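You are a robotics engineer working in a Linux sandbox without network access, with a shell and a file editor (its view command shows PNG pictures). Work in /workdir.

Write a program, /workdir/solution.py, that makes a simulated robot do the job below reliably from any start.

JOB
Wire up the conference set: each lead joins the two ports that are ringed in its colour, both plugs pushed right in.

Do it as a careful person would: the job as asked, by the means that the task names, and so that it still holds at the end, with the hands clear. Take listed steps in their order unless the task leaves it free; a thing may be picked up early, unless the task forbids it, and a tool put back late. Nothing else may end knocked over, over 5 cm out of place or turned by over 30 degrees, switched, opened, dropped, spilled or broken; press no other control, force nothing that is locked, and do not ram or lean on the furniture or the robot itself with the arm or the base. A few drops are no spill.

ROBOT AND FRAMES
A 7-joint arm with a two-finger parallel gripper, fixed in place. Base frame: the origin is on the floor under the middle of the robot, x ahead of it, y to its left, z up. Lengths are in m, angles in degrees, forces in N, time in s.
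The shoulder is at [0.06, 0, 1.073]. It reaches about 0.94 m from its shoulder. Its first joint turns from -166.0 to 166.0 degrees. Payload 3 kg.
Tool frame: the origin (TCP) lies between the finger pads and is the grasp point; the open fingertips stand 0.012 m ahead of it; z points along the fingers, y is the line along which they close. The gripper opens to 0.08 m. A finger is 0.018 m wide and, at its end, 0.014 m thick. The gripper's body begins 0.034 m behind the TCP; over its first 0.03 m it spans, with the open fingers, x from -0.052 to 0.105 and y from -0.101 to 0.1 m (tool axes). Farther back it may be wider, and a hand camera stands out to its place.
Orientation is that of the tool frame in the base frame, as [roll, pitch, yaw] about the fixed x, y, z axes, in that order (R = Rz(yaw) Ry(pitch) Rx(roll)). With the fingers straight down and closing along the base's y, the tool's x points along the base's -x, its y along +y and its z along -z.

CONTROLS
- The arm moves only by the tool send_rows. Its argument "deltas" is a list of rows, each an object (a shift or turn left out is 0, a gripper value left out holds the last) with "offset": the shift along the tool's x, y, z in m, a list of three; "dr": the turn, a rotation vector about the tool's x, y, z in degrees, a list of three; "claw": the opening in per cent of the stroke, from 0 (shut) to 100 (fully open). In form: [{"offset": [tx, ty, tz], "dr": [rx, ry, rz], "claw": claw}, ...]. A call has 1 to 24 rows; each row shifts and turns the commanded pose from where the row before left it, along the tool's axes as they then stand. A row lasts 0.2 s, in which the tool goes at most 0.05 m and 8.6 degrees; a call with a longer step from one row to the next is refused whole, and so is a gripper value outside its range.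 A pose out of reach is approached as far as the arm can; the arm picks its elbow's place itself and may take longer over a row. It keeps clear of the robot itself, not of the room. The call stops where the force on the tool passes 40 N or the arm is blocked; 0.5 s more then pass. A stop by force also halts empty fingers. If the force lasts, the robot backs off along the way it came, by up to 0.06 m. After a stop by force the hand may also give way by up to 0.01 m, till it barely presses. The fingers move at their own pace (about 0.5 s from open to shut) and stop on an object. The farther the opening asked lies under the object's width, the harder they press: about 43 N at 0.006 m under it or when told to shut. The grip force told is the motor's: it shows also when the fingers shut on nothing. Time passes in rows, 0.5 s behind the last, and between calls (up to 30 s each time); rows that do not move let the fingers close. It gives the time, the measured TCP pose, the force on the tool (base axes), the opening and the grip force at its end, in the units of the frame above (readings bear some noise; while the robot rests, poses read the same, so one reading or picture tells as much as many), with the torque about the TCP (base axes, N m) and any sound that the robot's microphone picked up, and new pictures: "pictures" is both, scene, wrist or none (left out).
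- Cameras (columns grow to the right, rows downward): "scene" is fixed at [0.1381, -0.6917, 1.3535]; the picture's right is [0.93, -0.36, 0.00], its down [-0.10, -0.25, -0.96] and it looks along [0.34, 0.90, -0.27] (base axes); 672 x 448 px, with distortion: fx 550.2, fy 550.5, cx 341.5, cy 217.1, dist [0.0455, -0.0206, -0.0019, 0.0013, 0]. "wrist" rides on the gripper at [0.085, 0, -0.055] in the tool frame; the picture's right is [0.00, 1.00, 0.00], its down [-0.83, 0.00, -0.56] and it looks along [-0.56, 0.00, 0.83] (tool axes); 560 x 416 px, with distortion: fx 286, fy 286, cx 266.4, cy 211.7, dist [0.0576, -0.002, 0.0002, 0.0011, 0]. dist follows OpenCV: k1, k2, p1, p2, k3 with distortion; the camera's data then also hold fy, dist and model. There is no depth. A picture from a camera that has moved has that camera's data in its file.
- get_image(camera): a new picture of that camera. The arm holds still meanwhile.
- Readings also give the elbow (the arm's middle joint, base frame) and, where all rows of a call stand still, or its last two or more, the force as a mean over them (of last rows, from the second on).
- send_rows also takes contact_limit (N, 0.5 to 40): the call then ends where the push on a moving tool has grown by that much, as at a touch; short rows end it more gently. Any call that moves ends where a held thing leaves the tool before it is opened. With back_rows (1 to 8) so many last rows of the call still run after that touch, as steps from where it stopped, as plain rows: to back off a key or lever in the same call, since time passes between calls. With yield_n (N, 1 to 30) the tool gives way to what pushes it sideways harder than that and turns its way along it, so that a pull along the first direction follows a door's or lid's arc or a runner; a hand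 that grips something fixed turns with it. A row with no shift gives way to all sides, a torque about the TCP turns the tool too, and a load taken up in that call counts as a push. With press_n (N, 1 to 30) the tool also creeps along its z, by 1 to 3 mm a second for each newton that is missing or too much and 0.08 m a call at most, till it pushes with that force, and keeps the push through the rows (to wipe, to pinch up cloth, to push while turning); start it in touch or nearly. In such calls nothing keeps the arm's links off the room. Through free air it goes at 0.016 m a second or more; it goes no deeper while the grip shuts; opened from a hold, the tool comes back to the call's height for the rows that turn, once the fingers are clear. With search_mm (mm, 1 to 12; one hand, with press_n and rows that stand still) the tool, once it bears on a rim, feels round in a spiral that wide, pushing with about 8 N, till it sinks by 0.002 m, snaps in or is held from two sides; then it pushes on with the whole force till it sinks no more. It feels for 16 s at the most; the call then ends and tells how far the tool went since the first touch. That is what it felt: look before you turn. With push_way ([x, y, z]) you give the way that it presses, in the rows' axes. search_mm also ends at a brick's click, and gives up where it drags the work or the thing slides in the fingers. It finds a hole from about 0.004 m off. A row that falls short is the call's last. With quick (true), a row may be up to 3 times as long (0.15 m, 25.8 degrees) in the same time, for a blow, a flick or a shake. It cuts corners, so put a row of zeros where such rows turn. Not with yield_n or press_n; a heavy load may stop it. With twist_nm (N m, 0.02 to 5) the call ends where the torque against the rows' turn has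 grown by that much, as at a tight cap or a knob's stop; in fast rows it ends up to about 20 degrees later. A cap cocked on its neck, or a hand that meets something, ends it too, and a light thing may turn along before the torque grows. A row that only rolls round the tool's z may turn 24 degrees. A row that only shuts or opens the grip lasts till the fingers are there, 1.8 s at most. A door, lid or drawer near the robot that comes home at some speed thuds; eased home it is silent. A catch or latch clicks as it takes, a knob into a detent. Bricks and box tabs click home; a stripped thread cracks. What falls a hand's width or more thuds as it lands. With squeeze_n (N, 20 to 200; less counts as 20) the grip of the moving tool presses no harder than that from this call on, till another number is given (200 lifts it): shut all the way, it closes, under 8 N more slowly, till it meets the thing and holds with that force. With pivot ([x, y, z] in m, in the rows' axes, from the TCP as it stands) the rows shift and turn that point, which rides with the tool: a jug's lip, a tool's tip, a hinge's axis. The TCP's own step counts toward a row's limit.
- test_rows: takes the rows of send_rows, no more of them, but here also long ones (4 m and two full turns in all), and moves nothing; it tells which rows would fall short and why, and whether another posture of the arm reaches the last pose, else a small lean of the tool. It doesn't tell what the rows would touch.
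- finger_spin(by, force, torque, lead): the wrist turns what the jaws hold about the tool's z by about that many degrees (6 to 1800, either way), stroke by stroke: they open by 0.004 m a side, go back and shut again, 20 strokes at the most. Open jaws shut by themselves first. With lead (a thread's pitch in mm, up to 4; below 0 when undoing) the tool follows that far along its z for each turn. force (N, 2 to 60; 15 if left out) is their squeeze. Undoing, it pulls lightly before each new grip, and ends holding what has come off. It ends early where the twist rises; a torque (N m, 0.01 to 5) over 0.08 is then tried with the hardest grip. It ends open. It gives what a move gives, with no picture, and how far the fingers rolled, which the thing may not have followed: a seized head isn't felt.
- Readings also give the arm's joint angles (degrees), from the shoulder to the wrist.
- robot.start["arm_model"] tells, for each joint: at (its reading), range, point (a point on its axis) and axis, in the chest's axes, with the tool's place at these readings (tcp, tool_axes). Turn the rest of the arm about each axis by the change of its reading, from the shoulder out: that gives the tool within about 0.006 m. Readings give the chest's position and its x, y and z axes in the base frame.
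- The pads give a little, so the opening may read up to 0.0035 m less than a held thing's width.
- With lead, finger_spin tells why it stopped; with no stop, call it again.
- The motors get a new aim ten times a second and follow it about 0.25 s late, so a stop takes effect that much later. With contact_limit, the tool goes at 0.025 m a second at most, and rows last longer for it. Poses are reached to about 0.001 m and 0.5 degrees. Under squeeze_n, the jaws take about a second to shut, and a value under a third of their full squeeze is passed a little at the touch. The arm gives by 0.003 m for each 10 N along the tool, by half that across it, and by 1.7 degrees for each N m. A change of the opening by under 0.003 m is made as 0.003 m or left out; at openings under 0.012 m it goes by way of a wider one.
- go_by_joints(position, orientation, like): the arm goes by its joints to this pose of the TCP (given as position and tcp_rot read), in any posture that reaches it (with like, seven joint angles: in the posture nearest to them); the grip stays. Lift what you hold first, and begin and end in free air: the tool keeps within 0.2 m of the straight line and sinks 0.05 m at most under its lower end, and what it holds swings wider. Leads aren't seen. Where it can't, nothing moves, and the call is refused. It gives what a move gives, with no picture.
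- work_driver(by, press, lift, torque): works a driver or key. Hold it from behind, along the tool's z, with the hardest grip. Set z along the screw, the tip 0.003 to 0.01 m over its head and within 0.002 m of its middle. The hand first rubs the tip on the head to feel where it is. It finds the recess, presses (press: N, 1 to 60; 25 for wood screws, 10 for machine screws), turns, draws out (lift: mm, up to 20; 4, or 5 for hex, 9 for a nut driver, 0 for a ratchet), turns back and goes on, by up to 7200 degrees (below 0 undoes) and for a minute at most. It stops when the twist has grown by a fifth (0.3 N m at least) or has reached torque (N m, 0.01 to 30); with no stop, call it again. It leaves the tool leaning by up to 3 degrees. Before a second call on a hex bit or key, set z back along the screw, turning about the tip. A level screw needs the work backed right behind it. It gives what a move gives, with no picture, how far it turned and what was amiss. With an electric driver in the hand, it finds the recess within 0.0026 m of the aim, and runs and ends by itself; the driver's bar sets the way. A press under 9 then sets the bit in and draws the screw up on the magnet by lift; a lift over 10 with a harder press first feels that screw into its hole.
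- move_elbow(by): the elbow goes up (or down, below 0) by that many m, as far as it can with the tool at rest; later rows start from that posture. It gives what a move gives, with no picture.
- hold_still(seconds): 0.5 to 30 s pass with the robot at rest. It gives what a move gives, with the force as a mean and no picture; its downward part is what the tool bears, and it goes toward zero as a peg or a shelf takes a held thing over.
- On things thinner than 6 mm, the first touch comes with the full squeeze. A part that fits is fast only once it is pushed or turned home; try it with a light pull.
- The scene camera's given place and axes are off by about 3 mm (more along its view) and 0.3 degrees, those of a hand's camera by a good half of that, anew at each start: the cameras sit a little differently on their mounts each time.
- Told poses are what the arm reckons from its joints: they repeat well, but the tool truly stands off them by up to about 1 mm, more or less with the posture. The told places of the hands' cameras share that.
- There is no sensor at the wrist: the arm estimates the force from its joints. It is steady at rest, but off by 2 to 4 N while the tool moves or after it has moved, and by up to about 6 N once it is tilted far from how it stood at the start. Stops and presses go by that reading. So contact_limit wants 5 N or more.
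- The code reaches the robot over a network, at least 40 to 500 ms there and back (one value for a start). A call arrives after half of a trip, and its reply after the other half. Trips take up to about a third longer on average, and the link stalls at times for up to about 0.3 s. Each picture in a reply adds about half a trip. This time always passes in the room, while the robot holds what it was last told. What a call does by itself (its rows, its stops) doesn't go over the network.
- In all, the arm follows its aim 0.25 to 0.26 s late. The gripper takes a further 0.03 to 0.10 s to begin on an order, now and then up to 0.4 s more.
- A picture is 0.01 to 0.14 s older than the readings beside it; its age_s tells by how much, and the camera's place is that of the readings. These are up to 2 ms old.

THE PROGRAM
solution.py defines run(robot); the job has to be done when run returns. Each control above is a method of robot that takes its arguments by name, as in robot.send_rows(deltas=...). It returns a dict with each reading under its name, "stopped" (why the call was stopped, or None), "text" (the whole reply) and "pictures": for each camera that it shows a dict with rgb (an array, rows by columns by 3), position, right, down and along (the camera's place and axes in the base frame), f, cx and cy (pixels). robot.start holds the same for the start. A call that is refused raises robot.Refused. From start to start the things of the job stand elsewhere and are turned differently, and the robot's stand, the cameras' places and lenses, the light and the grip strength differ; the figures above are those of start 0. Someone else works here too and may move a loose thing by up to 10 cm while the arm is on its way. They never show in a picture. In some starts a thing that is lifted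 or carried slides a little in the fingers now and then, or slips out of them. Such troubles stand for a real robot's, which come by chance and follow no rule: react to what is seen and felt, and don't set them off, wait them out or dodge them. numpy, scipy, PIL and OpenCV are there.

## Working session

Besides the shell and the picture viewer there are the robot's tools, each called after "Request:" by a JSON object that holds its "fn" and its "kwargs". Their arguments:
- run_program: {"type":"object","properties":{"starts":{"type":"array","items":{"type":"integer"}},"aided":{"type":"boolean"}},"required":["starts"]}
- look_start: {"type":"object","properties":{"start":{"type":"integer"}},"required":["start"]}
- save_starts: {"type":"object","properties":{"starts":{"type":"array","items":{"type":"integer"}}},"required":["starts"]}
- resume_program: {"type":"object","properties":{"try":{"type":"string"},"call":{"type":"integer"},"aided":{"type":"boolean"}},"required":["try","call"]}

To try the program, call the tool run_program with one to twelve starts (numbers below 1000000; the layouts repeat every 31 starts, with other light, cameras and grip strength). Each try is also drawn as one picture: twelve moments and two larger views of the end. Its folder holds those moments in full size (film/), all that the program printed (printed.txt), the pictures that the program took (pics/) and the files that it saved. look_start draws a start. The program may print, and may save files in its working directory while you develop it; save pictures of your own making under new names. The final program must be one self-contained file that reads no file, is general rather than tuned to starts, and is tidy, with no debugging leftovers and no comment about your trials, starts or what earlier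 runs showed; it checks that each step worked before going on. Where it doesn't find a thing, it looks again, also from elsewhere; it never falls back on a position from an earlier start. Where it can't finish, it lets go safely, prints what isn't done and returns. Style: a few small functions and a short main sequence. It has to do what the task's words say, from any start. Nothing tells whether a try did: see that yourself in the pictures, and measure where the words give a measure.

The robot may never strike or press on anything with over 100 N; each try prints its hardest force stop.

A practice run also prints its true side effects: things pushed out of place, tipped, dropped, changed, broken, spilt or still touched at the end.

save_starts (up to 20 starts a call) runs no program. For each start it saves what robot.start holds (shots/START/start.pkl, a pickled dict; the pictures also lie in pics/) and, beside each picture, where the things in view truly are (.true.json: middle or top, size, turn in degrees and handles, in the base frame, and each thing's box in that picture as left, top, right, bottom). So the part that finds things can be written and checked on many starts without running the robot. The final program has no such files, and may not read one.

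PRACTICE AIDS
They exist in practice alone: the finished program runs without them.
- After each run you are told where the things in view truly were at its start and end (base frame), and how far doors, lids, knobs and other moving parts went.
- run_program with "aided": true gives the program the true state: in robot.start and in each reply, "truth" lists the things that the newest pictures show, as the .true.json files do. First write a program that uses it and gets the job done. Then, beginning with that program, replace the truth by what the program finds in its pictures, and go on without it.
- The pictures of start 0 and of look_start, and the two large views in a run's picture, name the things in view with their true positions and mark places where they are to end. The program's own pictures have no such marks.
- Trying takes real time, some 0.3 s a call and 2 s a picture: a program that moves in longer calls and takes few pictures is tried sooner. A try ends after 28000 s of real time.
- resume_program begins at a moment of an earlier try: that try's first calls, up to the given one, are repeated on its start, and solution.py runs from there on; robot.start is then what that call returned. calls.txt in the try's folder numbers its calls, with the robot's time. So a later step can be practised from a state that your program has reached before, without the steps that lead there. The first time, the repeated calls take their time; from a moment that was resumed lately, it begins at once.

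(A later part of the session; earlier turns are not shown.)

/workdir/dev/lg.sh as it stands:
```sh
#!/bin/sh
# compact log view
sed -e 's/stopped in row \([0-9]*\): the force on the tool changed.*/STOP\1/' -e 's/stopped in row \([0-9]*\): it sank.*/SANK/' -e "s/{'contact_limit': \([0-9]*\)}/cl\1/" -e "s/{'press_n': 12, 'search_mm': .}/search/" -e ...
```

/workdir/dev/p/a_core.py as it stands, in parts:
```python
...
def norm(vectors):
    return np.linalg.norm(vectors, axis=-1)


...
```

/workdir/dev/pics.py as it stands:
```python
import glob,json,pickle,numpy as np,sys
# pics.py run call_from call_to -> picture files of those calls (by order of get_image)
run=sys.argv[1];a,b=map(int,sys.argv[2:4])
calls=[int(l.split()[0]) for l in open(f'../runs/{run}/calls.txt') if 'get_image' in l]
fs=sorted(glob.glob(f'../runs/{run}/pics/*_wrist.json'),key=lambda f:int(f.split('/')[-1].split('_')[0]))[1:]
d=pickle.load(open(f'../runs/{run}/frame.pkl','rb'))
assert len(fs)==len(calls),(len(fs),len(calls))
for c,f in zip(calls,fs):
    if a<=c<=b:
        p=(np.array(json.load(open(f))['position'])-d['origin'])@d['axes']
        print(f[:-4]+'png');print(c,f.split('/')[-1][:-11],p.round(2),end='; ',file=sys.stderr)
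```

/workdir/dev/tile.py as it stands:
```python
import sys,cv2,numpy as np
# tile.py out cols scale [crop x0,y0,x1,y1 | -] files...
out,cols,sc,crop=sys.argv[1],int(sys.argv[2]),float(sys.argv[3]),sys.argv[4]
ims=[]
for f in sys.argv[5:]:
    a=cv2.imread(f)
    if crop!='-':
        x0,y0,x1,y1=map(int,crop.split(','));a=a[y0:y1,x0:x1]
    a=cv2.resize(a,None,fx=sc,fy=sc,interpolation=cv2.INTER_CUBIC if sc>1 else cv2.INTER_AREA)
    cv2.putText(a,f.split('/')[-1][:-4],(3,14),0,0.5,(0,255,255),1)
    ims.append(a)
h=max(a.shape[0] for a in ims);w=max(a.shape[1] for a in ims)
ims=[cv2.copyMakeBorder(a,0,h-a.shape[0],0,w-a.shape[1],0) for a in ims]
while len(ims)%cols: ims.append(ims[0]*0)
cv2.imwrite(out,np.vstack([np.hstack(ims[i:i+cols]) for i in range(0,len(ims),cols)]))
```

View /workdir/viz/a.png

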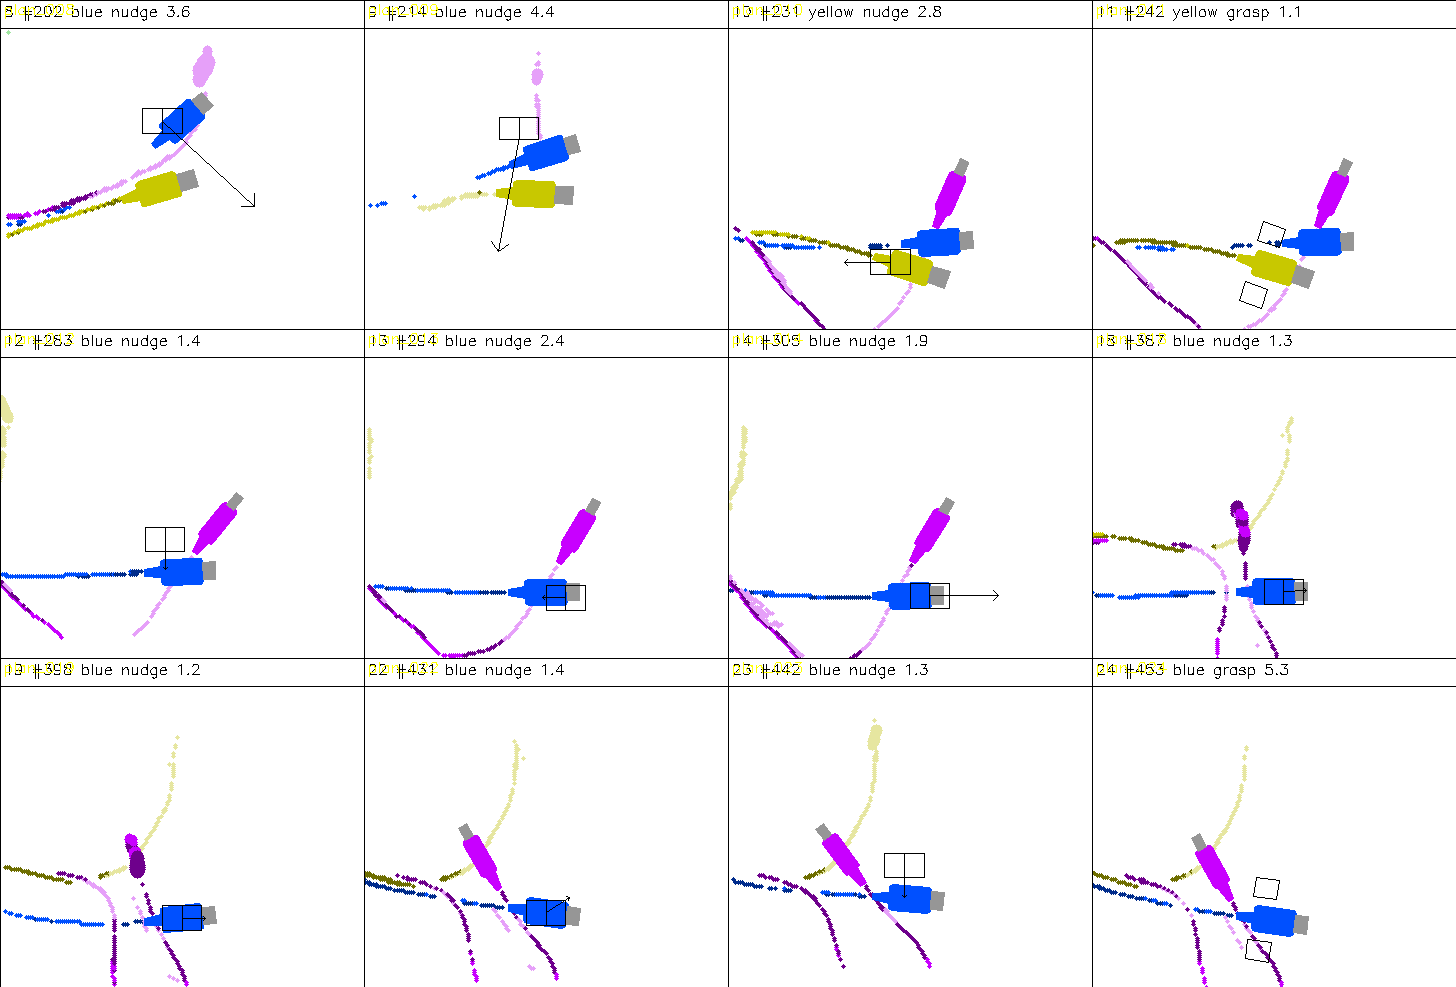

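View /workdir/viz/b.png

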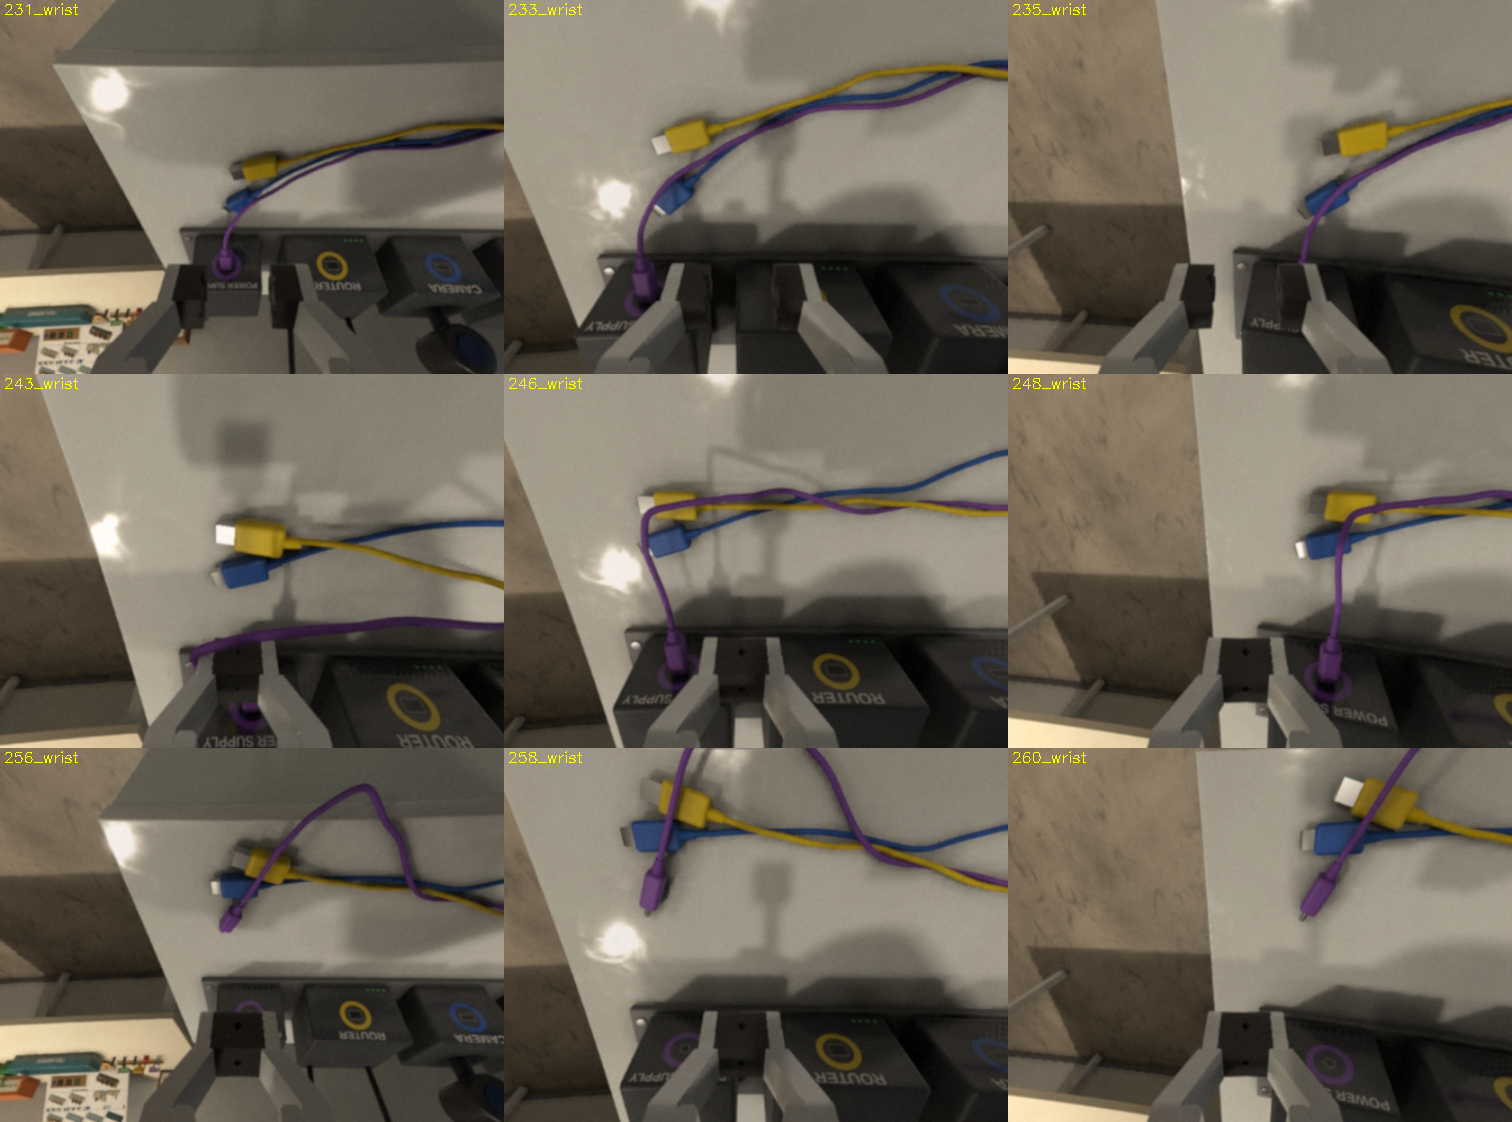

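```bash
cd /workdir; for s in 15 5 12; do echo "#### $s"; sh dev/lg.sh runs/014_start$s/log.txt | grep -v '^     #.*\(cl7\|cl8\|cl12\|search\|cl24\|cl36\) \|fit #\|held same\|start tip\|push_in True\|result.*True\|^frame\|^g(' | sed 's/T-e.*//' | cut -c1-190; done
```

```text
#### 15
== connect the yellow port of the hub 2.5  #36 t42
  found #50 (0.0 -89.1 6.5) [0.0 0.0 91.8] 
  grasp None
  nudge cost 0.40 hook tilt 20 at (4.0 -69.8 19.4) by (0.0 -36.2 0.0) plan 0
     #54 cl15 (4.0 -106.4 19.1) F [-0.3 1.8 2.1] op 0.0   
  found #61 (3.8 -125.6 6.5) [0.0 0.0 103.8] 
  grasp cost 0.09 open 31 at (8.2 -124.6 14.9) [10.0 0.0 103.8]
  pick_up True op 18.0 plan 1
== connect the purple port of its device 2.5  #77 t114
  found #83 (273.7 -110.9 6.5) [0.0 0.0 -93.9] 
  grasp cost 0.09 open 25 at (266.9 -110.5 16.0) [22.0 -0.0 -93.9]
  pick_up True op 12.6 plan 2
     #90 {} (346.3 -51.7 74.1) F [-14.2 2.9 0.2] op 12.3  LIMIT 50
  found #107 (281.7 -105.9 8.6) [-6.3 0.0 -44.3] 
  grasp cost 0.24 open 25 at (277.4 -110.4 20.4) [15.7 0.0 -44.3]
  pick_up True op 12.0 plan 3
== connect the purple port of the hub 2.5  #124 t200
  found #132 (-26.0 -71.7 6.5) [0.0 0.0 84.0] 
  grasp None
  nudge cost 0.62 hook tilt 20 at (-22.0 -54.6 19.4) by (0.0 -55.0 0.0) plan 4
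     #136 cl15 (-22.4 -109.6 20.6) F [-1.7 2.2 2.8] op 0.0   
  found #143 (-21.1 -124.6 6.5) [0.0 0.0 99.5] 
  grasp cost 0.09 open 25 at (-16.7 -123.8 14.9) [10.0 0.0 99.5]
  pick_up True op 12.0 plan 5
== connect the red port of the hub 2.5  #158 t260
  found #172 (-168.4 -94.7 6.5) [0.0 0.0 -95.8] 
  grasp None
  nudge cost 0.36 hook tilt 20 at (-176.3 -77.6 19.4) by (0.0 -30.7 0.0) plan 6
     #176 cl15 (-175.9 -108.1 19.9) F [0.5 1.7 0.1] op 0.0   
  found #183 (-172.7 -124.1 6.5) [0.0 0.0 -104.0] 
  grasp cost 0.09 open 25 at (-177.1 -123.0 14.9) [10.0 0.0 -104.0]
  pick_up True op 12.0 plan 7
== connect the green port of the hub 2.5  #198 t323
  found #204 (-36.3 -176.3 6.5) [0.0 0.0 -92.5] 
  grasp cost 0.09 open 25 at (-40.7 -176.1 14.9) [10.0 0.0 -92.5]
  pick_up True op 12.0 plan 8
== connect the blue port of its device 2.5  #219 t358
  found #225 (480.5 -151.3 6.5) [0.0 0.0 -91.0] 
  grasp cost 0.09 open 31 at (467.6 -151.1 16.0) [22.0 0.0 -91.0]
  pick_up True op 18.0 plan 9
== connect the blue port of the hub 2.5  #240 t398
  found #248 (26.9 -141.6 6.5) [0.0 0.0 28.1] 
  grasp cost 0.09 open 31 at (29.0 -145.5 14.9) [10.0 0.0 28.1]
  pick_up True op 18.0 plan 10
== connect the yellow port of its device 2.5  #264 t436
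  NOT FOUND ['r(-357.2 -96.7)', 'g(-477.8 -153.3)', 'y(418.9 -31.4)']
== result the yellow port of its device False
== connect the red port of its device 2.5  #282 t458
  found #288 (-358.8 -95.9 6.5) [0.0 0.0 74.5] 
  grasp cost 0.54 open 25 at (-345.1 -100.5 17.5) [22.0 -4.0 74.5]
  pick_up True op 12.0 plan 11
== connect the green port of its device 2.5  #304 t500
  found #310 (-444.0 -152.6 6.5) [0.0 0.0 86.5] 
  grasp cost 0.09 open 25 at (-429.0 -153.5 16.3) [27.0 0.0 86.5]
  pick_up True op 12.0 plan 12
== connect the yellow port of its device 4  #326 t543
  NOT FOUND ['y(420.6 -28.7)']
== result the yellow port of its device False
== connect the yellow port of its device 8  #344 t567
  NOT FOUND ['y(419.6 -30.4)']
== result the yellow port of its device False
END calls 363 real 704 clock 592 from 17:53:03
#### 5
== connect the yellow port of the hub 2.5  #38 t47
  found #48 (-206.4 -34.6 6.5) [0.0 0.0 82.2] 
  grasp None
  nudge cost 5.97 hook tilt 30 at (-176.6 -26.6 15.2) by (0.0 -142.0 0.0) plan 0
== result the yellow port of the hub False
== connect the purple port of its device 2.5  #48 t59
  found #54 (124.8 -67.6 6.5) [0.0 0.0 -81.2] 
  grasp None
  nudge cost 0.70 hook tilt 20 at (120.9 -49.8 19.4) by (0.0 -59.9 0.0) plan 1
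     #58 cl15 (120.2 -109.7 20.0) F [-1.7 0.5 1.1] op 0.0   
  found #65 (125.8 -118.7 6.5) [0.0 0.0 -88.9] 
  grasp cost 0.27 open 25 at (116.3 -118.9 19.3) [27.0 0.0 -88.9]
  pick_up True op 11.9 plan 2
== connect the purple port of the hub 2.5  #82 t130
  found #90 (-121.1 -124.9 6.5) [0.0 0.0 100.7] 
  grasp cost 1.34 open 18 at (-116.2 -124.0 17.9) [10.0 0.0 100.7]
  pick_up True op 12.0 plan 3
    held CORRECTED 
== connect the red port of the hub 2.5  #106 t179
  found #120 (-210.7 -73.6 6.5) [0.0 0.0 -93.8] 
== connect the yellow port of the hub 2.5 FIRST #120 t198
  found #126 (-201.2 -35.5 6.5) [0.0 0.0 77.9] 
  grasp None
  nudge cost 4.44 hook tilt 30 at (-177.7 -24.4 19.9) by (-30.0 -104.3 0.0) plan 4
     #130 cl15 (-207.6 -128.4 18.8) F [-1.5 1.7 3.4] op 0.0   
  NOT FOUND ['r(-580.7 -107.6)', 'g(-401.9 -81.4)', 'y(233.3 -100.1)', 'b(373.6 -143.1)', 'r(-224.7 -162.6)', 'y(-218.2 -140.0)', 'g(12.4 -123.1)', 'b(-36.9 -159.1)']
== result the yellow port of the hub False
  found #161 (-221.3 -164.8 6.5) [0.0 0.0 -113.6] 
  grasp None
  nudge cost 2.77 drag tilt 0 at (-214.3 -164.8 25.0) by (-49.5 -2.4 0.0) plan 5
     #165 {'press_n': 6} (-246.9 -166.6 24.5) F [1.3 0.2 1.5] op 0.0  LIMIT 40
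  found #172 (-238.7 -163.9 6.5) [0.0 0.0 -123.3] 
  grasp None
  nudge cost 2.32 drag tilt 0 at (-238.7 -163.9 25.0) by (-49.5 -3.5 0.0) plan 6
     #176 {'press_n': 6} (-287.2 -167.2 24.2) F [2.9 -0.3 6.4] op 0.3   
  found #183 (-267.2 -163.4 6.5) [0.0 0.0 -133.1] 
== connect the green port of its device 2.5 FIRST #183 t300
  found #189 (-406.3 -77.3 6.5) [0.0 0.0 57.6] 
  grasp cost 4.16 open 18 at (-393.3 -87.7 19.2) [27.0 -8.0 57.6]
  nudge cost 0.86 hook tilt 20 at (-399.6 -55.4 19.4) by (0.0 -58.0 0.0) plan 7
     #193 cl15 (-399.7 -112.3 20.0) F [-0.9 0.8 1.0] op 0.0   
  found #200 (-417.7 -123.8 6.5) [0.0 0.0 69.4] 
  grasp cost 2.15 open 25 at (-402.2 -129.7 19.3) [27.0 0.0 69.4]
  pick_up True op 11.7 plan 8
  found #221 (-287.8 -140.5 8.5) [-4.5 0.0 -127.7] 
  grasp cost 1.31 open 25 at (-287.6 -141.7 19.8) [5.5 4.0 -128.0]
  pick_up True op 11.8 plan 9
    held CORRECTED 
== connect the green port of the hub 2.5  #237 t401
  found #245 (-33.4 -138.2 6.5) [0.0 0.0 -104.2] 
  grasp None
  nudge cost 1.58 drag tilt 0 at (-33.4 -138.2 25.0) by (0.0 17.8 0.0) plan 10
     #249 {'press_n': 6} (-32.4 -130.3 24.3) F [-0.6 0.1 -0.2] op 0.0  LIMIT 40
  found #256 (-32.7 -134.1 6.5) [0.0 0.0 -109.9] 
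  grasp None
  nudge cost 1.72 drag tilt 0 at (-32.7 -134.1 25.0) by (0.0 13.3 0.0) plan 11
     #260 {'press_n': 6} (-31.5 -122.0 24.5) F [0.7 -0.7 0.6] op 0.0  LIMIT 40
  found #267 (-30.4 -125.1 6.5) [0.0 0.0 -107.4] 
  grasp cost 1.28 open 18 at (-39.7 -122.1 16.4) [10.0 0.0 -107.4]
  pick_up True op 12.0 plan 12
== connect the blue port of its device 2.5  #282 t476
  found #288 (369.9 -143.3 6.5) [0.0 0.0 -87.9] 
  grasp cost 0.09 open 31 at (357.0 -143.8 16.0) [22.0 0.0 -87.9]
  pick_up True op 18.1 plan 13
== connect the blue port of the hub 2.5  #305 t526
  found #313 (-72.6 -161.3 6.5) [0.0 0.0 38.1] 
  grasp cost 0.09 open 31 at (-69.8 -164.8 14.9) [10.0 0.0 38.1]
  pick_up True op 18.0 plan 14
== connect the yellow port of its device 2.5  #329 t567
  found #335 (235.5 -100.2 6.5) [0.0 0.0 -87.1] 
  grasp cost 0.91 open 31 at (227.5 -101.5 19.0) [22.0 4.0 -87.1]
  pick_up True op 18.1 plan 15
== connect the red port of its device 2.5  #352 t614
  found #364 (-455.2 -104.0 6.5) [0.0 0.0 91.3] 
  grasp cost 0.99 open 21 at (-440.1 -105.4 18.9) [22.0 -8.0 91.3]
  pick_up True op 11.8 plan 16
== connect the yellow port of the hub 4  #381 t670
  found #387 (-160.1 -140.1 6.5) [0.0 0.0 87.3] 
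  grasp cost 0.47 open 31 at (-150.1 -140.5 17.9) [10.0 0.0 87.3]
  pick_up True op 18.0 plan 17
END calls 403 real 926 clock 707 from 17:52:47
#### 12
== connect the yellow port of the hub 2.5  #36 t44
  found #50 (-16.1 -85.2 6.5) [0.0 0.0 90.8] 
  grasp None
  nudge cost 0.43 hook tilt 20 at (-8.1 -66.2 19.4) by (0.0 -39.9 0.0) plan 0
     #54 cl15 (-7.5 -106.3 20.4) F [-2.3 0.3 -0.2] op 0.0   
  found #61 (-12.5 -125.1 6.5) [0.0 0.0 100.9] 
  grasp cost 0.09 open 31 at (-8.1 -124.3 14.9) [10.0 0.0 100.9]
  pick_up True op 18.1 plan 1
== connect the purple port of its device 2.5  #77 t119
  found #83 (167.3 -19.7 6.5) [0.0 0.0 -75.7] 
  grasp None
  nudge cost 4.77 hook tilt 30 at (93.6 -24.9 15.2) by (0.0 -110.6 0.0) plan 2
     #87 cl15 (93.5 -134.6 15.9) F [-0.4 0.8 -0.9] op 0.0   
  found #94 (165.0 -115.4 6.5) [0.0 0.0 -67.1] 
  grasp cost 0.27 open 25 at (156.3 -119.1 19.3) [27.0 0.0 -67.1]
  pick_up True op 11.8 plan 3
== connect the purple port of the hub 2.5  #110 t189
  found #118 (-44.7 -104.3 6.5) [0.0 0.0 84.6] 
  grasp cost 0.34 open 25 at (-40.0 -105.4 16.4) [10.0 -4.0 84.6]
  pick_up True op 12.2 plan 4
== connect the red port of the hub 2.5  #133 t232
  found #147 (-181.1 -35.9 6.5) [0.0 0.0 -90.9] 
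  grasp None
  nudge cost 1.24 hook tilt 30 at (-185.1 -25.9 19.9) by (0.0 -85.8 0.0) plan 5
     #151 cl15 (-184.8 -112.8 24.1) F [-0.8 0.9 -2.5] op 0.0   
  found #158 (-198.6 -122.8 6.5) [0.0 0.0 -117.8] 
  grasp cost 0.09 open 25 at (-202.6 -120.7 14.9) [10.0 0.0 -117.8]
  pick_up True op 11.8 plan 6
== connect the green port of the hub 2.5  #173 t302
  found #179 (-46.8 -168.4 6.5) [0.0 0.0 -90.9] 
  grasp cost 0.09 open 25 at (-51.3 -168.3 14.9) [10.0 0.0 -90.9]
  pick_up True op 11.8 plan 7
== connect the blue port of its device 2.5  #194 t339
  found #200 (420.6 -45.5 6.5) [0.0 0.0 -74.7] 
  grasp None
  nudge cost 4.08 hook tilt 20 at (365.3 -46.3 14.7) by (30.0 -99.8 0.0) plan 8
     #204 cl15 (393.8 -139.0 16.1) F [-2.7 13.4 1.9] op 0.0   
     #206 {} (394.9 -133.9 111.4) F [-3.0 5.4 -0.5] op 0.0  LIMIT 53
  found #211 (448.8 -136.8 6.5) [0.0 0.0 -82.8] 
  grasp cost 0.27 open 31 at (434.9 -138.6 19.0) [22.0 0.0 -82.8]
  pick_up True op 17.8 plan 9
== connect the blue port of the hub 2.5  #229 t414
  found #237 (-29.6 -119.7 6.5) [0.0 0.0 40.1] 
  grasp cost 0.09 open 31 at (-26.7 -123.2 14.9) [10.0 0.0 40.1]
  pick_up True op 18.1 plan 10
  push_in False tip (-1.1 1.4 -0.6) 
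== connect the yellow port of its device 2.5  #261 t471
  found #267 (385.7 -156.4 6.5) [0.0 0.0 -96.4] 
  grasp cost 2.88 open 24 at (385.9 -157.2 16.4) [10.0 4.0 -96.4]
  nudge cost 1.13 drag tilt 0 at (385.7 -156.4 25.0) by (16.5 0.0 0.0) plan 11
     #271 {'press_n': 6} (400.2 -157.2 23.8) F [-2.6 0.2 3.6] op 0.0   
  found #281 (390.4 -156.9 6.5) [0.0 0.0 -95.1] 
  grasp cost 5.29 open 31 at (385.9 -156.5 14.9) [10.0 0.0 -95.1]
  nudge cost 2.71 drag tilt 0 at (390.4 -156.9 25.0) by (16.5 -11.1 0.0) plan 12
     #286 {'press_n': 6} (405.6 -167.7 23.8) F [-0.4 1.1 5.3] op 0.0   
  found #296 (390.6 -160.5 6.5) [0.0 0.0 -95.5] 
  grasp cost 5.29 open 31 at (386.1 -160.1 14.9) [10.0 -0.0 -95.5]
  nudge cost 2.36 drag tilt 0 at (390.6 -164.5 25.0) by (16.5 0.0 0.0) plan 13
     #301 {'press_n': 6} (402.3 -164.6 23.8) F [-4.3 0.3 6.6] op 0.0   
  found #311 (391.6 -159.9 6.5) [0.0 0.0 -95.4] 
  grasp cost 5.29 open 31 at (387.2 -159.5 14.9) [10.0 0.0 -95.4]
  nudge cost 2.03 drag tilt 0 at (398.6 -163.9 25.0) by (16.5 0.0 0.0) plan 14
     #316 {'press_n': 6} (403.9 -164.4 23.6) F [-1.0 -0.3 4.0] op 0.0   
  found #326 (391.6 -160.1 6.5) [0.0 0.0 -95.2] 
  grasp cost 5.29 open 31 at (387.1 -159.7 14.9) [10.0 0.0 -95.2]
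  nudge cost 1.33 drag tilt 0 at (391.6 -164.1 25.0) by (16.5 0.0 0.0) plan 15
     #331 {'press_n': 6} (403.1 -164.3 23.6) F [-3.6 0.4 6.9] op 0.0   
  found #341 (392.1 -158.3 6.5) [0.0 0.0 -95.0] 
  grasp cost 5.29 open 31 at (387.7 -157.9 14.9) [10.0 0.0 -95.0]
  nudge cost 2.39 drag tilt 0 at (392.1 -162.3 25.0) by (16.5 0.0 0.0) plan 16
     #345 {'press_n': 6} (402.1 -161.6 23.6) F [-4.8 2.0 6.3] op 0.0   
== result the yellow port of its device False
== connect the red port of its device 2.5  #346 t575
  NOT FOUND ['y(392.5 -159.4)']
== result the red port of its device False
== connect the green port of its device 2.5  #362 t587
  NOT FOUND ['y(395.8 -159.6)', 'r(-382.3 -79.5)']
== result the green port of its device False
== connect the yellow port of its device 4  #376 t605
  found #382 (392.3 -158.4 6.5) [0.0 0.0 -94.6] 
  grasp cost 1.17 open 24 at (392.9 -158.4 14.9) [10.0 0.0 -94.6]
  pick_up True op 18.1 plan 17
    held CORRECTED 
== connect the red port of its device 4  #399 t646
  found #405 (-378.1 -80.4 6.5) [0.0 0.0 71.4] 
  grasp None
  nudge cost 0.67 hook tilt 20 at (-370.5 -62.3 19.4) by (0.0 -49.4 0.0) plan 18
     #409 cl15 (-370.9 -112.4 19.1) F [-1.2 -0.0 -0.8] op 0.0   
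  found #416 (-376.3 -126.1 6.5) [0.0 0.0 88.3] 
  grasp cost 0.09 open 25 at (-367.5 -126.4 16.0) [22.0 0.0 88.3]
  pick_up True op 11.8 plan 19
== connect the green port of its device 4  #433 t714
  found #439 (-451.8 -159.3 6.5) [0.0 0.0 82.5] 
  grasp cost 0.09 open 25 at (-437.0 -161.2 16.3) [27.0 0.0 82.5]
  pick_up True op 11.8 plan 20
END calls 455 real 939 clock 751 from 17:52:46
```

```bash
cd /workdir; cat dev/lay.py | head -50; ls shots | head -50; ls viz | head -80
```

```text
import json,numpy as np
TIP=dict(g=.014,r=.014,b=.009,y=.013,p=.010)
def frame(s):
    T=[]
    for cam in('scene','wrist'):
        for x in json.load(open(f'/workdir/shots/{s}/pics/000_{cam}.true.json'))['things']:
            if not any(y['name']==x['name'] and y['centre']==x['centre'] for y in T):T.append(x)
    k=[x for x in T if 'key' in x['name'] and 'right' in x['name']]
    return T,k
if __name__=='__main__':
  for s in range(31):
    T,k=frame(s)
    if not k: print(s,'no key',[x['name'] for x in T if 'plug' not in x['name'] and 'lead' not in x['name']]);continue
    o=np.array(k[0]['pivot']);v=np.array([.7506,.6608,0]);u=np.array([v[1],-v[0],0])
    out=[]
    for c in 'grbyp':
        P=sorted([x for x in T if x['name'][0]==c and 'plug' in x['name']],key=lambda x:(np.array(x['centre'])-o)@u)
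        for x in P:
            p=np.array(x['centre'])-o
            out.append('%s%4d,%3d,%3d'%(c,p@u*1e3,199.5-p@v*1e3,(x['yaw']+90-41.4+180)%360-180))
    print('%2d'%s,np.round(o[:2],2),k[0]['axis'][:2],'|'.join(out))
0
1
10
11
12
13
14
15
16
17
18
19
2
20
21
22
23
24
25
26
27
28
29
3
30
4
5
6
7
8
9
a.png
b.png
m0.png
m1.png
m2.png
s0.png
s1.png
```

```bash
cd /workdir; cat > dev/mv.py <<'E'
import sys,re,numpy as np
# mv.py run : prints plug moves >12 mm between pictures
last={}
for l in open(f'/workdir/runs/{sys.argv[1]}/truth.txt'):
    n=l.split()[0];cur={}
    for c,x,y,z in re.findall(r'(\w)\((-?\d+) (-?\d+) (-?\d+)\)',l): cur.setdefault(c,[]).append(np.array([x,y,z],float))
    out=[]
    for c,ps in cur.items():
        known=last.setdefault(c,[])
        for p in ps:
            if known and min(np.linalg.norm(p-k) for k in known)<12: continue
            if len(known)<2 and (not known or abs(known[0][0]-p[0])>200): known.append(p);out.append('%s new(%d %d %d)'%(c,*p));continue
            i=int(np.argmin([np.linalg.norm(p-k) for k in known]));out.append('%s(%d %d %d)>(%d %d %d)'%(c,*known[i],*p));known[i]=p
    if out: print(n,' '.join(out))
E
for s in 8 12 15 5; do echo "### $s"; python dev/mv.py 014_start$s | head -32 | cut -c1-200; done
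```

```text
### 8
#32 g new(-638 -165 7) g new(-189 -141 7) b new(-80 -155 7) b new(312 -55 7) r new(-625 -125 7) r new(-245 -107 7) y new(-140 -83 7) y new(327 -112 7) p new(-321 -70 7) p new(204 -72 7)
#59 y(-140 -83 7)>(-139 -125 6)
#71 y(-139 -125 6)>(-106 -53 73) y(327 -112 7)>(289 -115 6)
#81 y(-106 -53 73)>(-71 -14 49)
#92 b(312 -55 7)>(304 -67 6) p(204 -72 7)>(200 -122 6)
#104 p(-321 -70 7)>(-166 -89 6) p(200 -122 6)>(287 -49 74)
#113 p(-166 -89 6)>(-135 -93 6) p(287 -49 74)>(321 -16 48)
#126 p(-135 -93 6)>(-132 -124 6)
#138 p(-132 -124 6)>(-56 -50 73)
#148 p(-56 -50 73)>(-23 -16 48)
#168 r(-625 -125 7)>(-508 -128 6) r(-245 -107 7)>(-201 -51 73)
#177 r(-508 -128 6)>(-473 -128 6) r(-201 -51 73)>(-168 -13 48)
#189 g(-638 -165 7)>(-622 -161 6) g(-189 -141 7)>(-249 -51 73)
#198 g(-622 -161 6)>(-586 -159 6) g(-249 -51 73)>(-215 -13 48)
#209 b(304 -67 6)>(328 -92 6) y(289 -115 6)>(324 -120 8)
#221 b(328 -92 6)>(332 -153 6) y(324 -120 8)>(313 -173 7) p(321 -16 48)>(341 -117 10)
#238 y(313 -173 7)>(300 -173 7)
#250 y(300 -173 7)>(166 -51 74) p(341 -117 10)>(183 -16 21)
#259 p(183 -16 21)>(143 -14 23)
#279 y(166 -51 74)>(202 -14 48) p(143 -14 23)>(357 -119 9)
#290 b(332 -153 6)>(330 -169 6)
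#301 p(357 -119 9)>(337 -123 8)
#312 b(-80 -155 7)>(-59 -155 6) b(330 -169 6)>(345 -171 6)
#324 b(-59 -155 6)>(-154 -51 74) b(345 -171 6)>(192 -168 6) p(337 -123 8)>(168 -119 9)
#335 b(-154 -51 74)>(-119 -16 49)
#351 g(-586 -159 6)>(-554 -158 6) r(-168 -13 48)>(-291 -53 73) r(-291 -53 73)>(-168 -13 48)
#360 r(-168 -13 48)>(-323 -13 48) r(-323 -13 48)>(-168 -13 48)
#362 r(-168 -13 48)>(-323 -13 48) r(-323 -13 48)>(-168 -13 48)
#364 r(-168 -13 48)>(-323 -13 48) r(-323 -13 48)>(-168 -13 48)
#366 r(-168 -13 48)>(-323 -13 48) r(-323 -13 48)>(-168 -13 48)
#372 g(-554 -158 6)>(-415 -52 72) r(-168 -13 48)>(-323 -13 48) r(-323 -13 48)>(-168 -13 48)
#381 g(-415 -52 72)>(-449 -13 48) r(-168 -13 48)>(-323 -13 48) r(-323 -13 48)>(-168 -13 48)
### 12
#32 g new(-495 -158 6) g new(-45 -167 6) b new(30 -32 6) b new(434 -42 6) r new(-559 -25 6) r new(-179 -33 6) y new(-18 -84 6) y new(451 -79 6) p new(-353 -73 6) p new(168 -18 7)
#57 y(-18 -84 6)>(-14 -126 5)
#69 y(-14 -126 5)>(-13 -51 73) y(451 -79 6)>(377 -92 5)
#79 y(-13 -51 73)>(21 -14 47)
#90 b(30 -32 6)>(30 -129 5) b(434 -42 6)>(421 -46 5) p(168 -18 7)>(165 -116 6)
#102 p(165 -116 6)>(-88 -100 5) p(-88 -100 5)>(362 -51 72)
#112 p(-353 -73 6)>(-45 -104 5) p(362 -51 72)>(412 -17 48)
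#126 p(-45 -104 5)>(34 -50 73)
#135 p(34 -50 73)>(68 -16 47)
#154 r(-179 -33 6)>(-196 -124 5)
#166 r(-559 -25 6)>(-408 -74 5) r(-196 -124 5)>(-109 -52 72)
#175 r(-408 -74 5)>(-380 -79 5) r(-109 -52 72)>(-76 -13 47)
#187 g(-45 -167 6)>(-158 -53 72)
#196 g(-158 -53 72)>(-124 -13 47)
#207 b(30 -129 5)>(45 -128 5) b(421 -46 5)>(449 -138 5) y(377 -92 5)>(405 -156 9)
#219 b(45 -128 5)>(-28 -119 5) b(-28 -119 5)>(138 -50 70) y(405 -156 9)>(391 -160 5)
#231 b(138 -50 70)>(-29 -120 5) b(-29 -120 5)>(172 -17 48)
#233 b(172 -17 48)>(-29 -120 5) b(-29 -120 5)>(172 -17 48)
#235 b(172 -17 48)>(-29 -120 5) b(-29 -120 5)>(172 -17 48)
#237 b(172 -17 48)>(-29 -120 5) b(-29 -120 5)>(172 -17 48)
#239 b(172 -17 48)>(-29 -120 5) b(-29 -120 5)>(172 -17 48)
#245 b(172 -17 48)>(-62 -50 72) b(-62 -50 72)>(172 -16 48)
#253 b(172 -16 48)>(-61 -49 72) b(-61 -49 72)>(172 -16 47)
#263 b(172 -16 47)>(-27 -16 47) b(-27 -16 47)>(172 -16 47)
#265 b(172 -16 47)>(-27 -16 47) b(-27 -16 47)>(172 -16 47)
#267 b(172 -16 47)>(-27 -16 47) b(-27 -16 47)>(172 -16 47)
#275 b(172 -16 47)>(-27 -16 47) b(-27 -16 47)>(172 -16 47)
#278 b(172 -16 47)>(-27 -16 47) b(-27 -16 47)>(172 -16 47)
#281 b(172 -16 47)>(-27 -16 47) b(-27 -16 47)>(172 -16 47)
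#290 b(172 -16 47)>(-27 -16 47) b(-27 -16 47)>(172 -16 47)
#293 b(172 -16 47)>(-27 -16 47) b(-27 -16 47)>(172 -16 47)
#296 b(172 -16 47)>(-27 -16 47) b(-27 -16 47)>(172 -16 47)
### 15
#32 g new(-484 -156 5) g new(-34 -178 5) b new(74 -143 5) b new(480 -153 5) r new(-544 -58 5) r new(-167 -96 5) y new(-3 -91 5) y new(465 -68 5) p new(-248 -65 5) p new(274 -110 6)
#57 y(-3 -91 5)>(1 -127 5)
#69 y(1 -127 5)>(7 -51 72) y(465 -68 5)>(411 -72 5)
#79 y(7 -51 72)>(40 -14 47)
#97 y(411 -72 5)>(420 -30 5) p(-248 -65 5)>(-124 -63 5)
#115 p(-124 -63 5)>(-59 -69 5) p(274 -110 6)>(398 -50 72)
#126 p(-59 -69 5)>(-27 -72 5) p(398 -50 72)>(431 -16 48)
#139 p(-27 -72 5)>(-22 -124 5)
#151 p(-22 -124 5)>(55 -49 72)
#160 p(55 -49 72)>(87 -16 47)
#179 r(-167 -96 5)>(-171 -125 5)
#191 r(-544 -58 5)>(-391 -91 5) r(-171 -125 5)>(-89 -52 71)
#200 r(-391 -91 5)>(-362 -95 5) r(-89 -52 71)>(-56 -13 47)
#212 g(-34 -178 5)>(-137 -52 71)
#221 g(-137 -52 71)>(-104 -13 47)
#233 b(74 -143 5)>(27 -141 6) b(27 -141 6)>(158 -50 71)
#242 b(158 -50 71)>(26 -142 5) b(26 -142 5)>(191 -16 48)
#244 b(191 -16 48)>(26 -142 5) b(26 -142 5)>(191 -16 48)
#246 b(191 -16 48)>(26 -142 5) b(26 -142 5)>(191 -16 48)
#248 b(191 -16 48)>(26 -142 5) b(26 -142 5)>(191 -16 48)
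#250 b(191 -16 48)>(26 -142 5) b(26 -142 5)>(191 -16 48)
#256 b(191 -16 48)>(-41 -49 72) b(-41 -49 72)>(191 -16 47)
#266 b(191 -16 47)>(-8 -16 47) b(-8 -16 47)>(191 -16 47)
#268 b(191 -16 47)>(-8 -16 47) b(-8 -16 47)>(191 -16 47)
#270 b(191 -16 47)>(-8 -16 47) b(-8 -16 47)>(191 -16 47)
#272 b(191 -16 47)>(-8 -16 47) b(-8 -16 47)>(191 -16 47)
#274 b(191 -16 47)>(-8 -16 47) b(-8 -16 47)>(191 -16 47)
#276 b(191 -16 47)>(-8 -16 47) b(-8 -16 47)>(191 -16 47)
#278 b(191 -16 47)>(-8 -16 47) b(-8 -16 47)>(191 -16 47)
#280 b(191 -16 47)>(-8 -16 47) b(-8 -16 47)>(191 -16 47)
#282 b(191 -16 47)>(-8 -16 47) b(-8 -16 47)>(191 -16 47)
#284 b(191 -16 47)>(-8 -16 47) b(-8 -16 47)>(191 -16 47)
### 5
#32 g new(-550 -56 5) g new(-109 -132 5) b new(-35 -158 5) b new(370 -142 5) r new(-588 -107 5) r new(-209 -75 5) y new(-208 -34 5) y new(257 -95 5) p new(-392 -126 5) p new(125 -68 6)
#61 p(125 -68 6)>(126 -120 6)
#73 p(-392 -126 5)>(-168 -129 5) p(126 -120 6)>(302 -49 73)
#84 g(-550 -56 5)>(-508 -65 5) g(-109 -132 5)>(-65 -133 7) p(-168 -129 5)>(-122 -126 5) p(302 -49 73)>(352 -17 48)
#98 g(-508 -65 5)>(-411 -80 5) g(-65 -133 7)>(23 -117 6) p(-122 -126 5)>(-25 -50 74)
#108 p(-25 -50 74)>(8 -16 48)
#133 r(-209 -75 5)>(-219 -167 5) y(-208 -34 5)>(-227 -144 5) y(257 -95 5)>(241 -100 5)
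#168 r(-588 -107 5)>(-603 -108 5) r(-219 -167 5)>(-237 -166 5)
#179 r(-603 -108 5)>(-625 -108 5) r(-237 -166 5)>(-266 -165 5)
#196 g(-411 -80 5)>(-420 -124 5)
#208 g(-420 -124 5)>(-385 -51 72) g(23 -117 6)>(-1 -125 6) r(-266 -165 5)>(-273 -155 12)
#217 g(-385 -51 72)>(-418 -14 47) g(-1 -125 6)>(-35 -140 6) r(-625 -108 5)>(-644 -110 5) r(-273 -155 12)>(-286 -142 7)
#229 r(-644 -110 5)>(-495 -103 5) r(-286 -142 7)>(-170 -50 68)
#239 r(-495 -103 5)>(-458 -104 5) r(-170 -50 68)>(-137 -14 46)
#263 g(-35 -140 6)>(-28 -127 6)
#275 g(-418 -14 47)>(-218 -50 71)
#284 g(-218 -50 71)>(-418 -14 47) g(-28 -127 6)>(-184 -13 47)
#296 b(-35 -158 5)>(-73 -162 5) b(-73 -162 5)>(78 -51 71)
#307 b(78 -51 71)>(-73 -162 5) b(-73 -162 5)>(112 -16 47)
#309 b(112 -16 47)>(-73 -162 5) b(-73 -162 5)>(112 -16 47)
#311 b(112 -16 47)>(-73 -162 5) b(-73 -162 5)>(112 -16 47)
#313 b(112 -16 47)>(-73 -162 5) b(-73 -162 5)>(112 -16 47)
#315 b(112 -16 47)>(-73 -162 5) b(-73 -162 5)>(112 -16 47)
#321 b(112 -16 47)>(-122 -49 71) b(-122 -49 71)>(112 -16 47)
#331 b(112 -16 47)>(-88 -17 47) b(-88 -17 47)>(112 -16 47)
#333 b(112 -16 47)>(-88 -17 47) b(-88 -17 47)>(112 -16 47)
#335 b(112 -16 47)>(-88 -17 47) b(-88 -17 47)>(112 -16 47)
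#337 b(112 -16 47)>(-88 -17 47) b(-88 -17 47)>(112 -16 47)
#343 b(112 -16 47)>(-88 -17 47) b(-88 -17 47)>(112 -16 47) y(-227 -144 5)>(-200 -140 5) y(241 -100 5)>(198 -52 71)
#354 b(112 -16 47)>(-88 -17 47) b(-88 -17 47)>(112 -16 47) y(-200 -140 5)>(-162 -141 5) y(198 -52 71)>(232 -14 47)
#357 b(112 -16 47)>(-88 -17 47) b(-88 -17 47)>(112 -16 47)
#360 b(112 -16 47)>(-88 -17 47) b(-88 -17 47)>(112 -16 47)
```

```bash
cd /workdir/dev; python lay.py | cut -d']' -f3 | cat -n | cut -c1-170
```

```text
     1	 g-608,142, 90|g-157,137,-89|r-575,107, 91|r-195, 99,-88|b -56,151, 90|b 348,144,-89|y-105, 78, 75|y 351, 66,-98|p-242, 42, 90|p 271, 81,-80
     2	
     3	
     4	
     5	 g-636,142, 87|g-186,161,-92|r-628, 76, 86|r-248, 97,-93|b -64,156, 89|b 340,155,-90|y-109,101, 89|y 358,103,-90|p-245, 34, 85|p 279, 77,-94
     6	 g-556, 57, 81|g-114,133,-90|r-593,108, 90|r-214, 75,-85|b -41,158, 92|b 363,142,-87|y-214, 34, 82|y 250, 94,-97|p-398,127, 83|p 118, 67,-81
     7	
     8	 g-587,134, 80|g-141,146,-88|r-615,172, 84|r-241,138,-72|b -41,155, 87|b 363,174,-92|y-113, 74, 90|y 355, 68,-89|p-390, 42, 86|p 134, 74,-95
     9	 g-613,162, 92|g-164,138,-87|r-600,122, 92|r-220,103,-87|b -55,152,104|b 336, 50,-71|y-116, 80, 86|y 351,107,-93|p-296, 67, 89|p 227, 68,-92
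    10	 g-577,151, 88|g-127,162,-91|r-596, 76, 82|r-218,124,-97|b -18,148, 89|b 386,150,-90|y-124, 73, 91|y 343, 58,-88|p-421, 28, 87|p 103, 49,-90
    11	
    12	
    13	 g-561,160, 88|g-111,168,-91|r-625, 28, 88|r-245, 35,-91|b -37, 33, 88|b 366, 41,-91|y -84, 85, 90|y 384, 77,-89|p-419, 75, 95|p 100, 18,-75
    14	
    15	
    16	
    17	 g-621, 58, 79|g-179,138,-100|r-564, 10, 85|r-184, 14,-86|b -48,171, 90|b 356,168,-89|y -89,106, 88|y 379,121,-91|p-414, 55, 96|p 109, 67,-94
    18	
    19	
    20	 g-584,148, 90|g-134,142,-89|r-593, 76, 95|r-215, 38,-84|b -45,156, 90|b 359,154,-89|y-111, 86, 86|y 357,111,-93|p-334, 36, 81|p 189, 33,-88
    21	 g-603,153, 87|g-152,170,-92|r-592, -7, 73|r-226, 97,-106|b -57,164, 93|b 347,141,-86|y-121,112, 90|y 347,104,-89|p-354, 40, 89|p 169, 42,-90
    22	
    23	 g-563,141, 85|g-114,175,-94|r-630, 45, 82|r-253, 92,-97|b -24,154, 87|b 380,171,-92|y -83,106, 95|y 383, 57,-84|p-396, 53, 90|p 128, 51,-89
    24	 g-605,174, 92|g-155,155,-87|r-607,104, 92|r-227, 90,-88|b -36,147, 90|b 368,145,-89|y-105, 87, 88|y 363,102,-91|p-483, 38, 89|p  42, 40,-90
    25	
    26	
    27	
    28	
    29	
    30	
    31	
```

```bash
cd /workdir/dev; sed -n '346,378p' ../runs/014_start12/calls.txt | cut -c1-150; python pics.py 014_start12 336 384 >/dev/null; echo; sed -n '88,96p' ../runs/014_start15/calls.txt | cut -c1-200; ls ../runs/014_start15 | grep -v 'plan\|held'; ls ../runs/014_start15/film
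```

```text
346 575.4 s send_rows
347 576.2 s send_rows
348 577.1 s send_rows
349 577.2 s get_image
350 578.1 s send_rows
351 579.0 s send_rows
352 579.1 s get_image
353 580.0 s send_rows
354 580.9 s send_rows
355 581.0 s get_image
356 581.9 s send_rows
357 582.7 s send_rows
358 582.9 s get_image
359 585.0 s send_rows
360 585.1 s get_image
361 587.4 s send_rows
362 587.5 s get_image
363 591.8 s send_rows
364 592.9 s send_rows
365 593.0 s get_image
366 594.5 s send_rows
367 594.7 s get_image
368 596.5 s send_rows
369 597.5 s send_rows
370 597.7 s get_image
371 600.2 s send_rows
372 600.3 s get_image
373 602.6 s send_rows
374 602.7 s get_image
375 604.9 s send_rows
376 605.0 s get_image
377 606.4 s send_rows
378 606.5 s get_image

88 131.0 s send_rows
89 132.3 s send_rows
90 136.4 s send_rows
91 140.0 s send_rows
92 141.6 s send_rows
93 144.2 s send_rows
94 145.0 s send_rows
95 146.2 s send_rows
96 149.6 s send_rows
calls.txt
film
film.png
frame.pkl
log.txt
pics
printed.txt
solution.py
truth.txt
00_0s.png
01_23s.png
02_50s.png
03_84s.png
04_114s.png
05_152s.png
06_192s.png
07_242s.png
08_301s.png
09_395s.png
10_494s.png
11_592s.png338 383 [ 0.4  -0.25  0.13]; 341 386 [ 0.4  -0.25  0.14]; 349 394 [ 0.4  -0.25  0.11]; 352 397 [ 0.4  -0.25  0.13]; 355 400 [ 0.4  -0.25  0.14]; 358 403 [ 0.39 -0.25  0.16]; 360 406 [ 0.2  -0.28  0.17]; 362 408 [ 0.39 -0.28  0.17]; 365 411 [-0.24 -0.28  0.17]; 367 413 [-0.18 -0.28  0.17]; 370 416 [-0.26 -0.28  0.17]; 372 418 [ 0.01 -0.28  0.17]; 374 420 [ 0.2  -0.28  0.17]; 376 422 [ 0.39 -0.28  0.17]; 378 424 [ 0.4  -0.28  0.17]; 380 426 [ 0.3  -0.17  0.19]; 382 428 [ 0.35 -0.17  0.19]; 384 431 [ 0.3  -0.15  0.14]; 
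```

```bash
cd /workdir/dev; python tile.py ../viz/a.png 3 0.85 - $(python pics.py 014_start15 79 85) $(python pics.py 014_start15 94 107 | head -3) $(python pics.py 014_start15 265 270) $(python pics.py 014_start5 131 137)
```

```text
79 096 [ 0.27 -0.28  0.17]; 81 098 [ 0.22 -0.16  0.19]; 83 100 [ 0.34 -0.16  0.19]; 85 103 [ 0.16 -0.1   0.12]; 97 117 [ 0.41 -0.28  0.17]; 99 120 [ 0.22 -0.28  0.17]; 101 122 [ 0.03 -0.28  0.17]; 103 124 [ 0.28 -0.28  0.17]; 105 126 [ 0.22 -0.16  0.19]; 107 129 [ 0.34 -0.16  0.19]; 266 306 [ 0.42 -0.28  0.17]; 268 308 [ 0.36 -0.16  0.19]; 270 310 [ 0.42 -0.16  0.19]; 133 159 [-0.21 -0.28  0.17]; 135 161 [-0.28 -0.16  0.19]; 137 163 [-0.16 -0.16  0.19]; 
```

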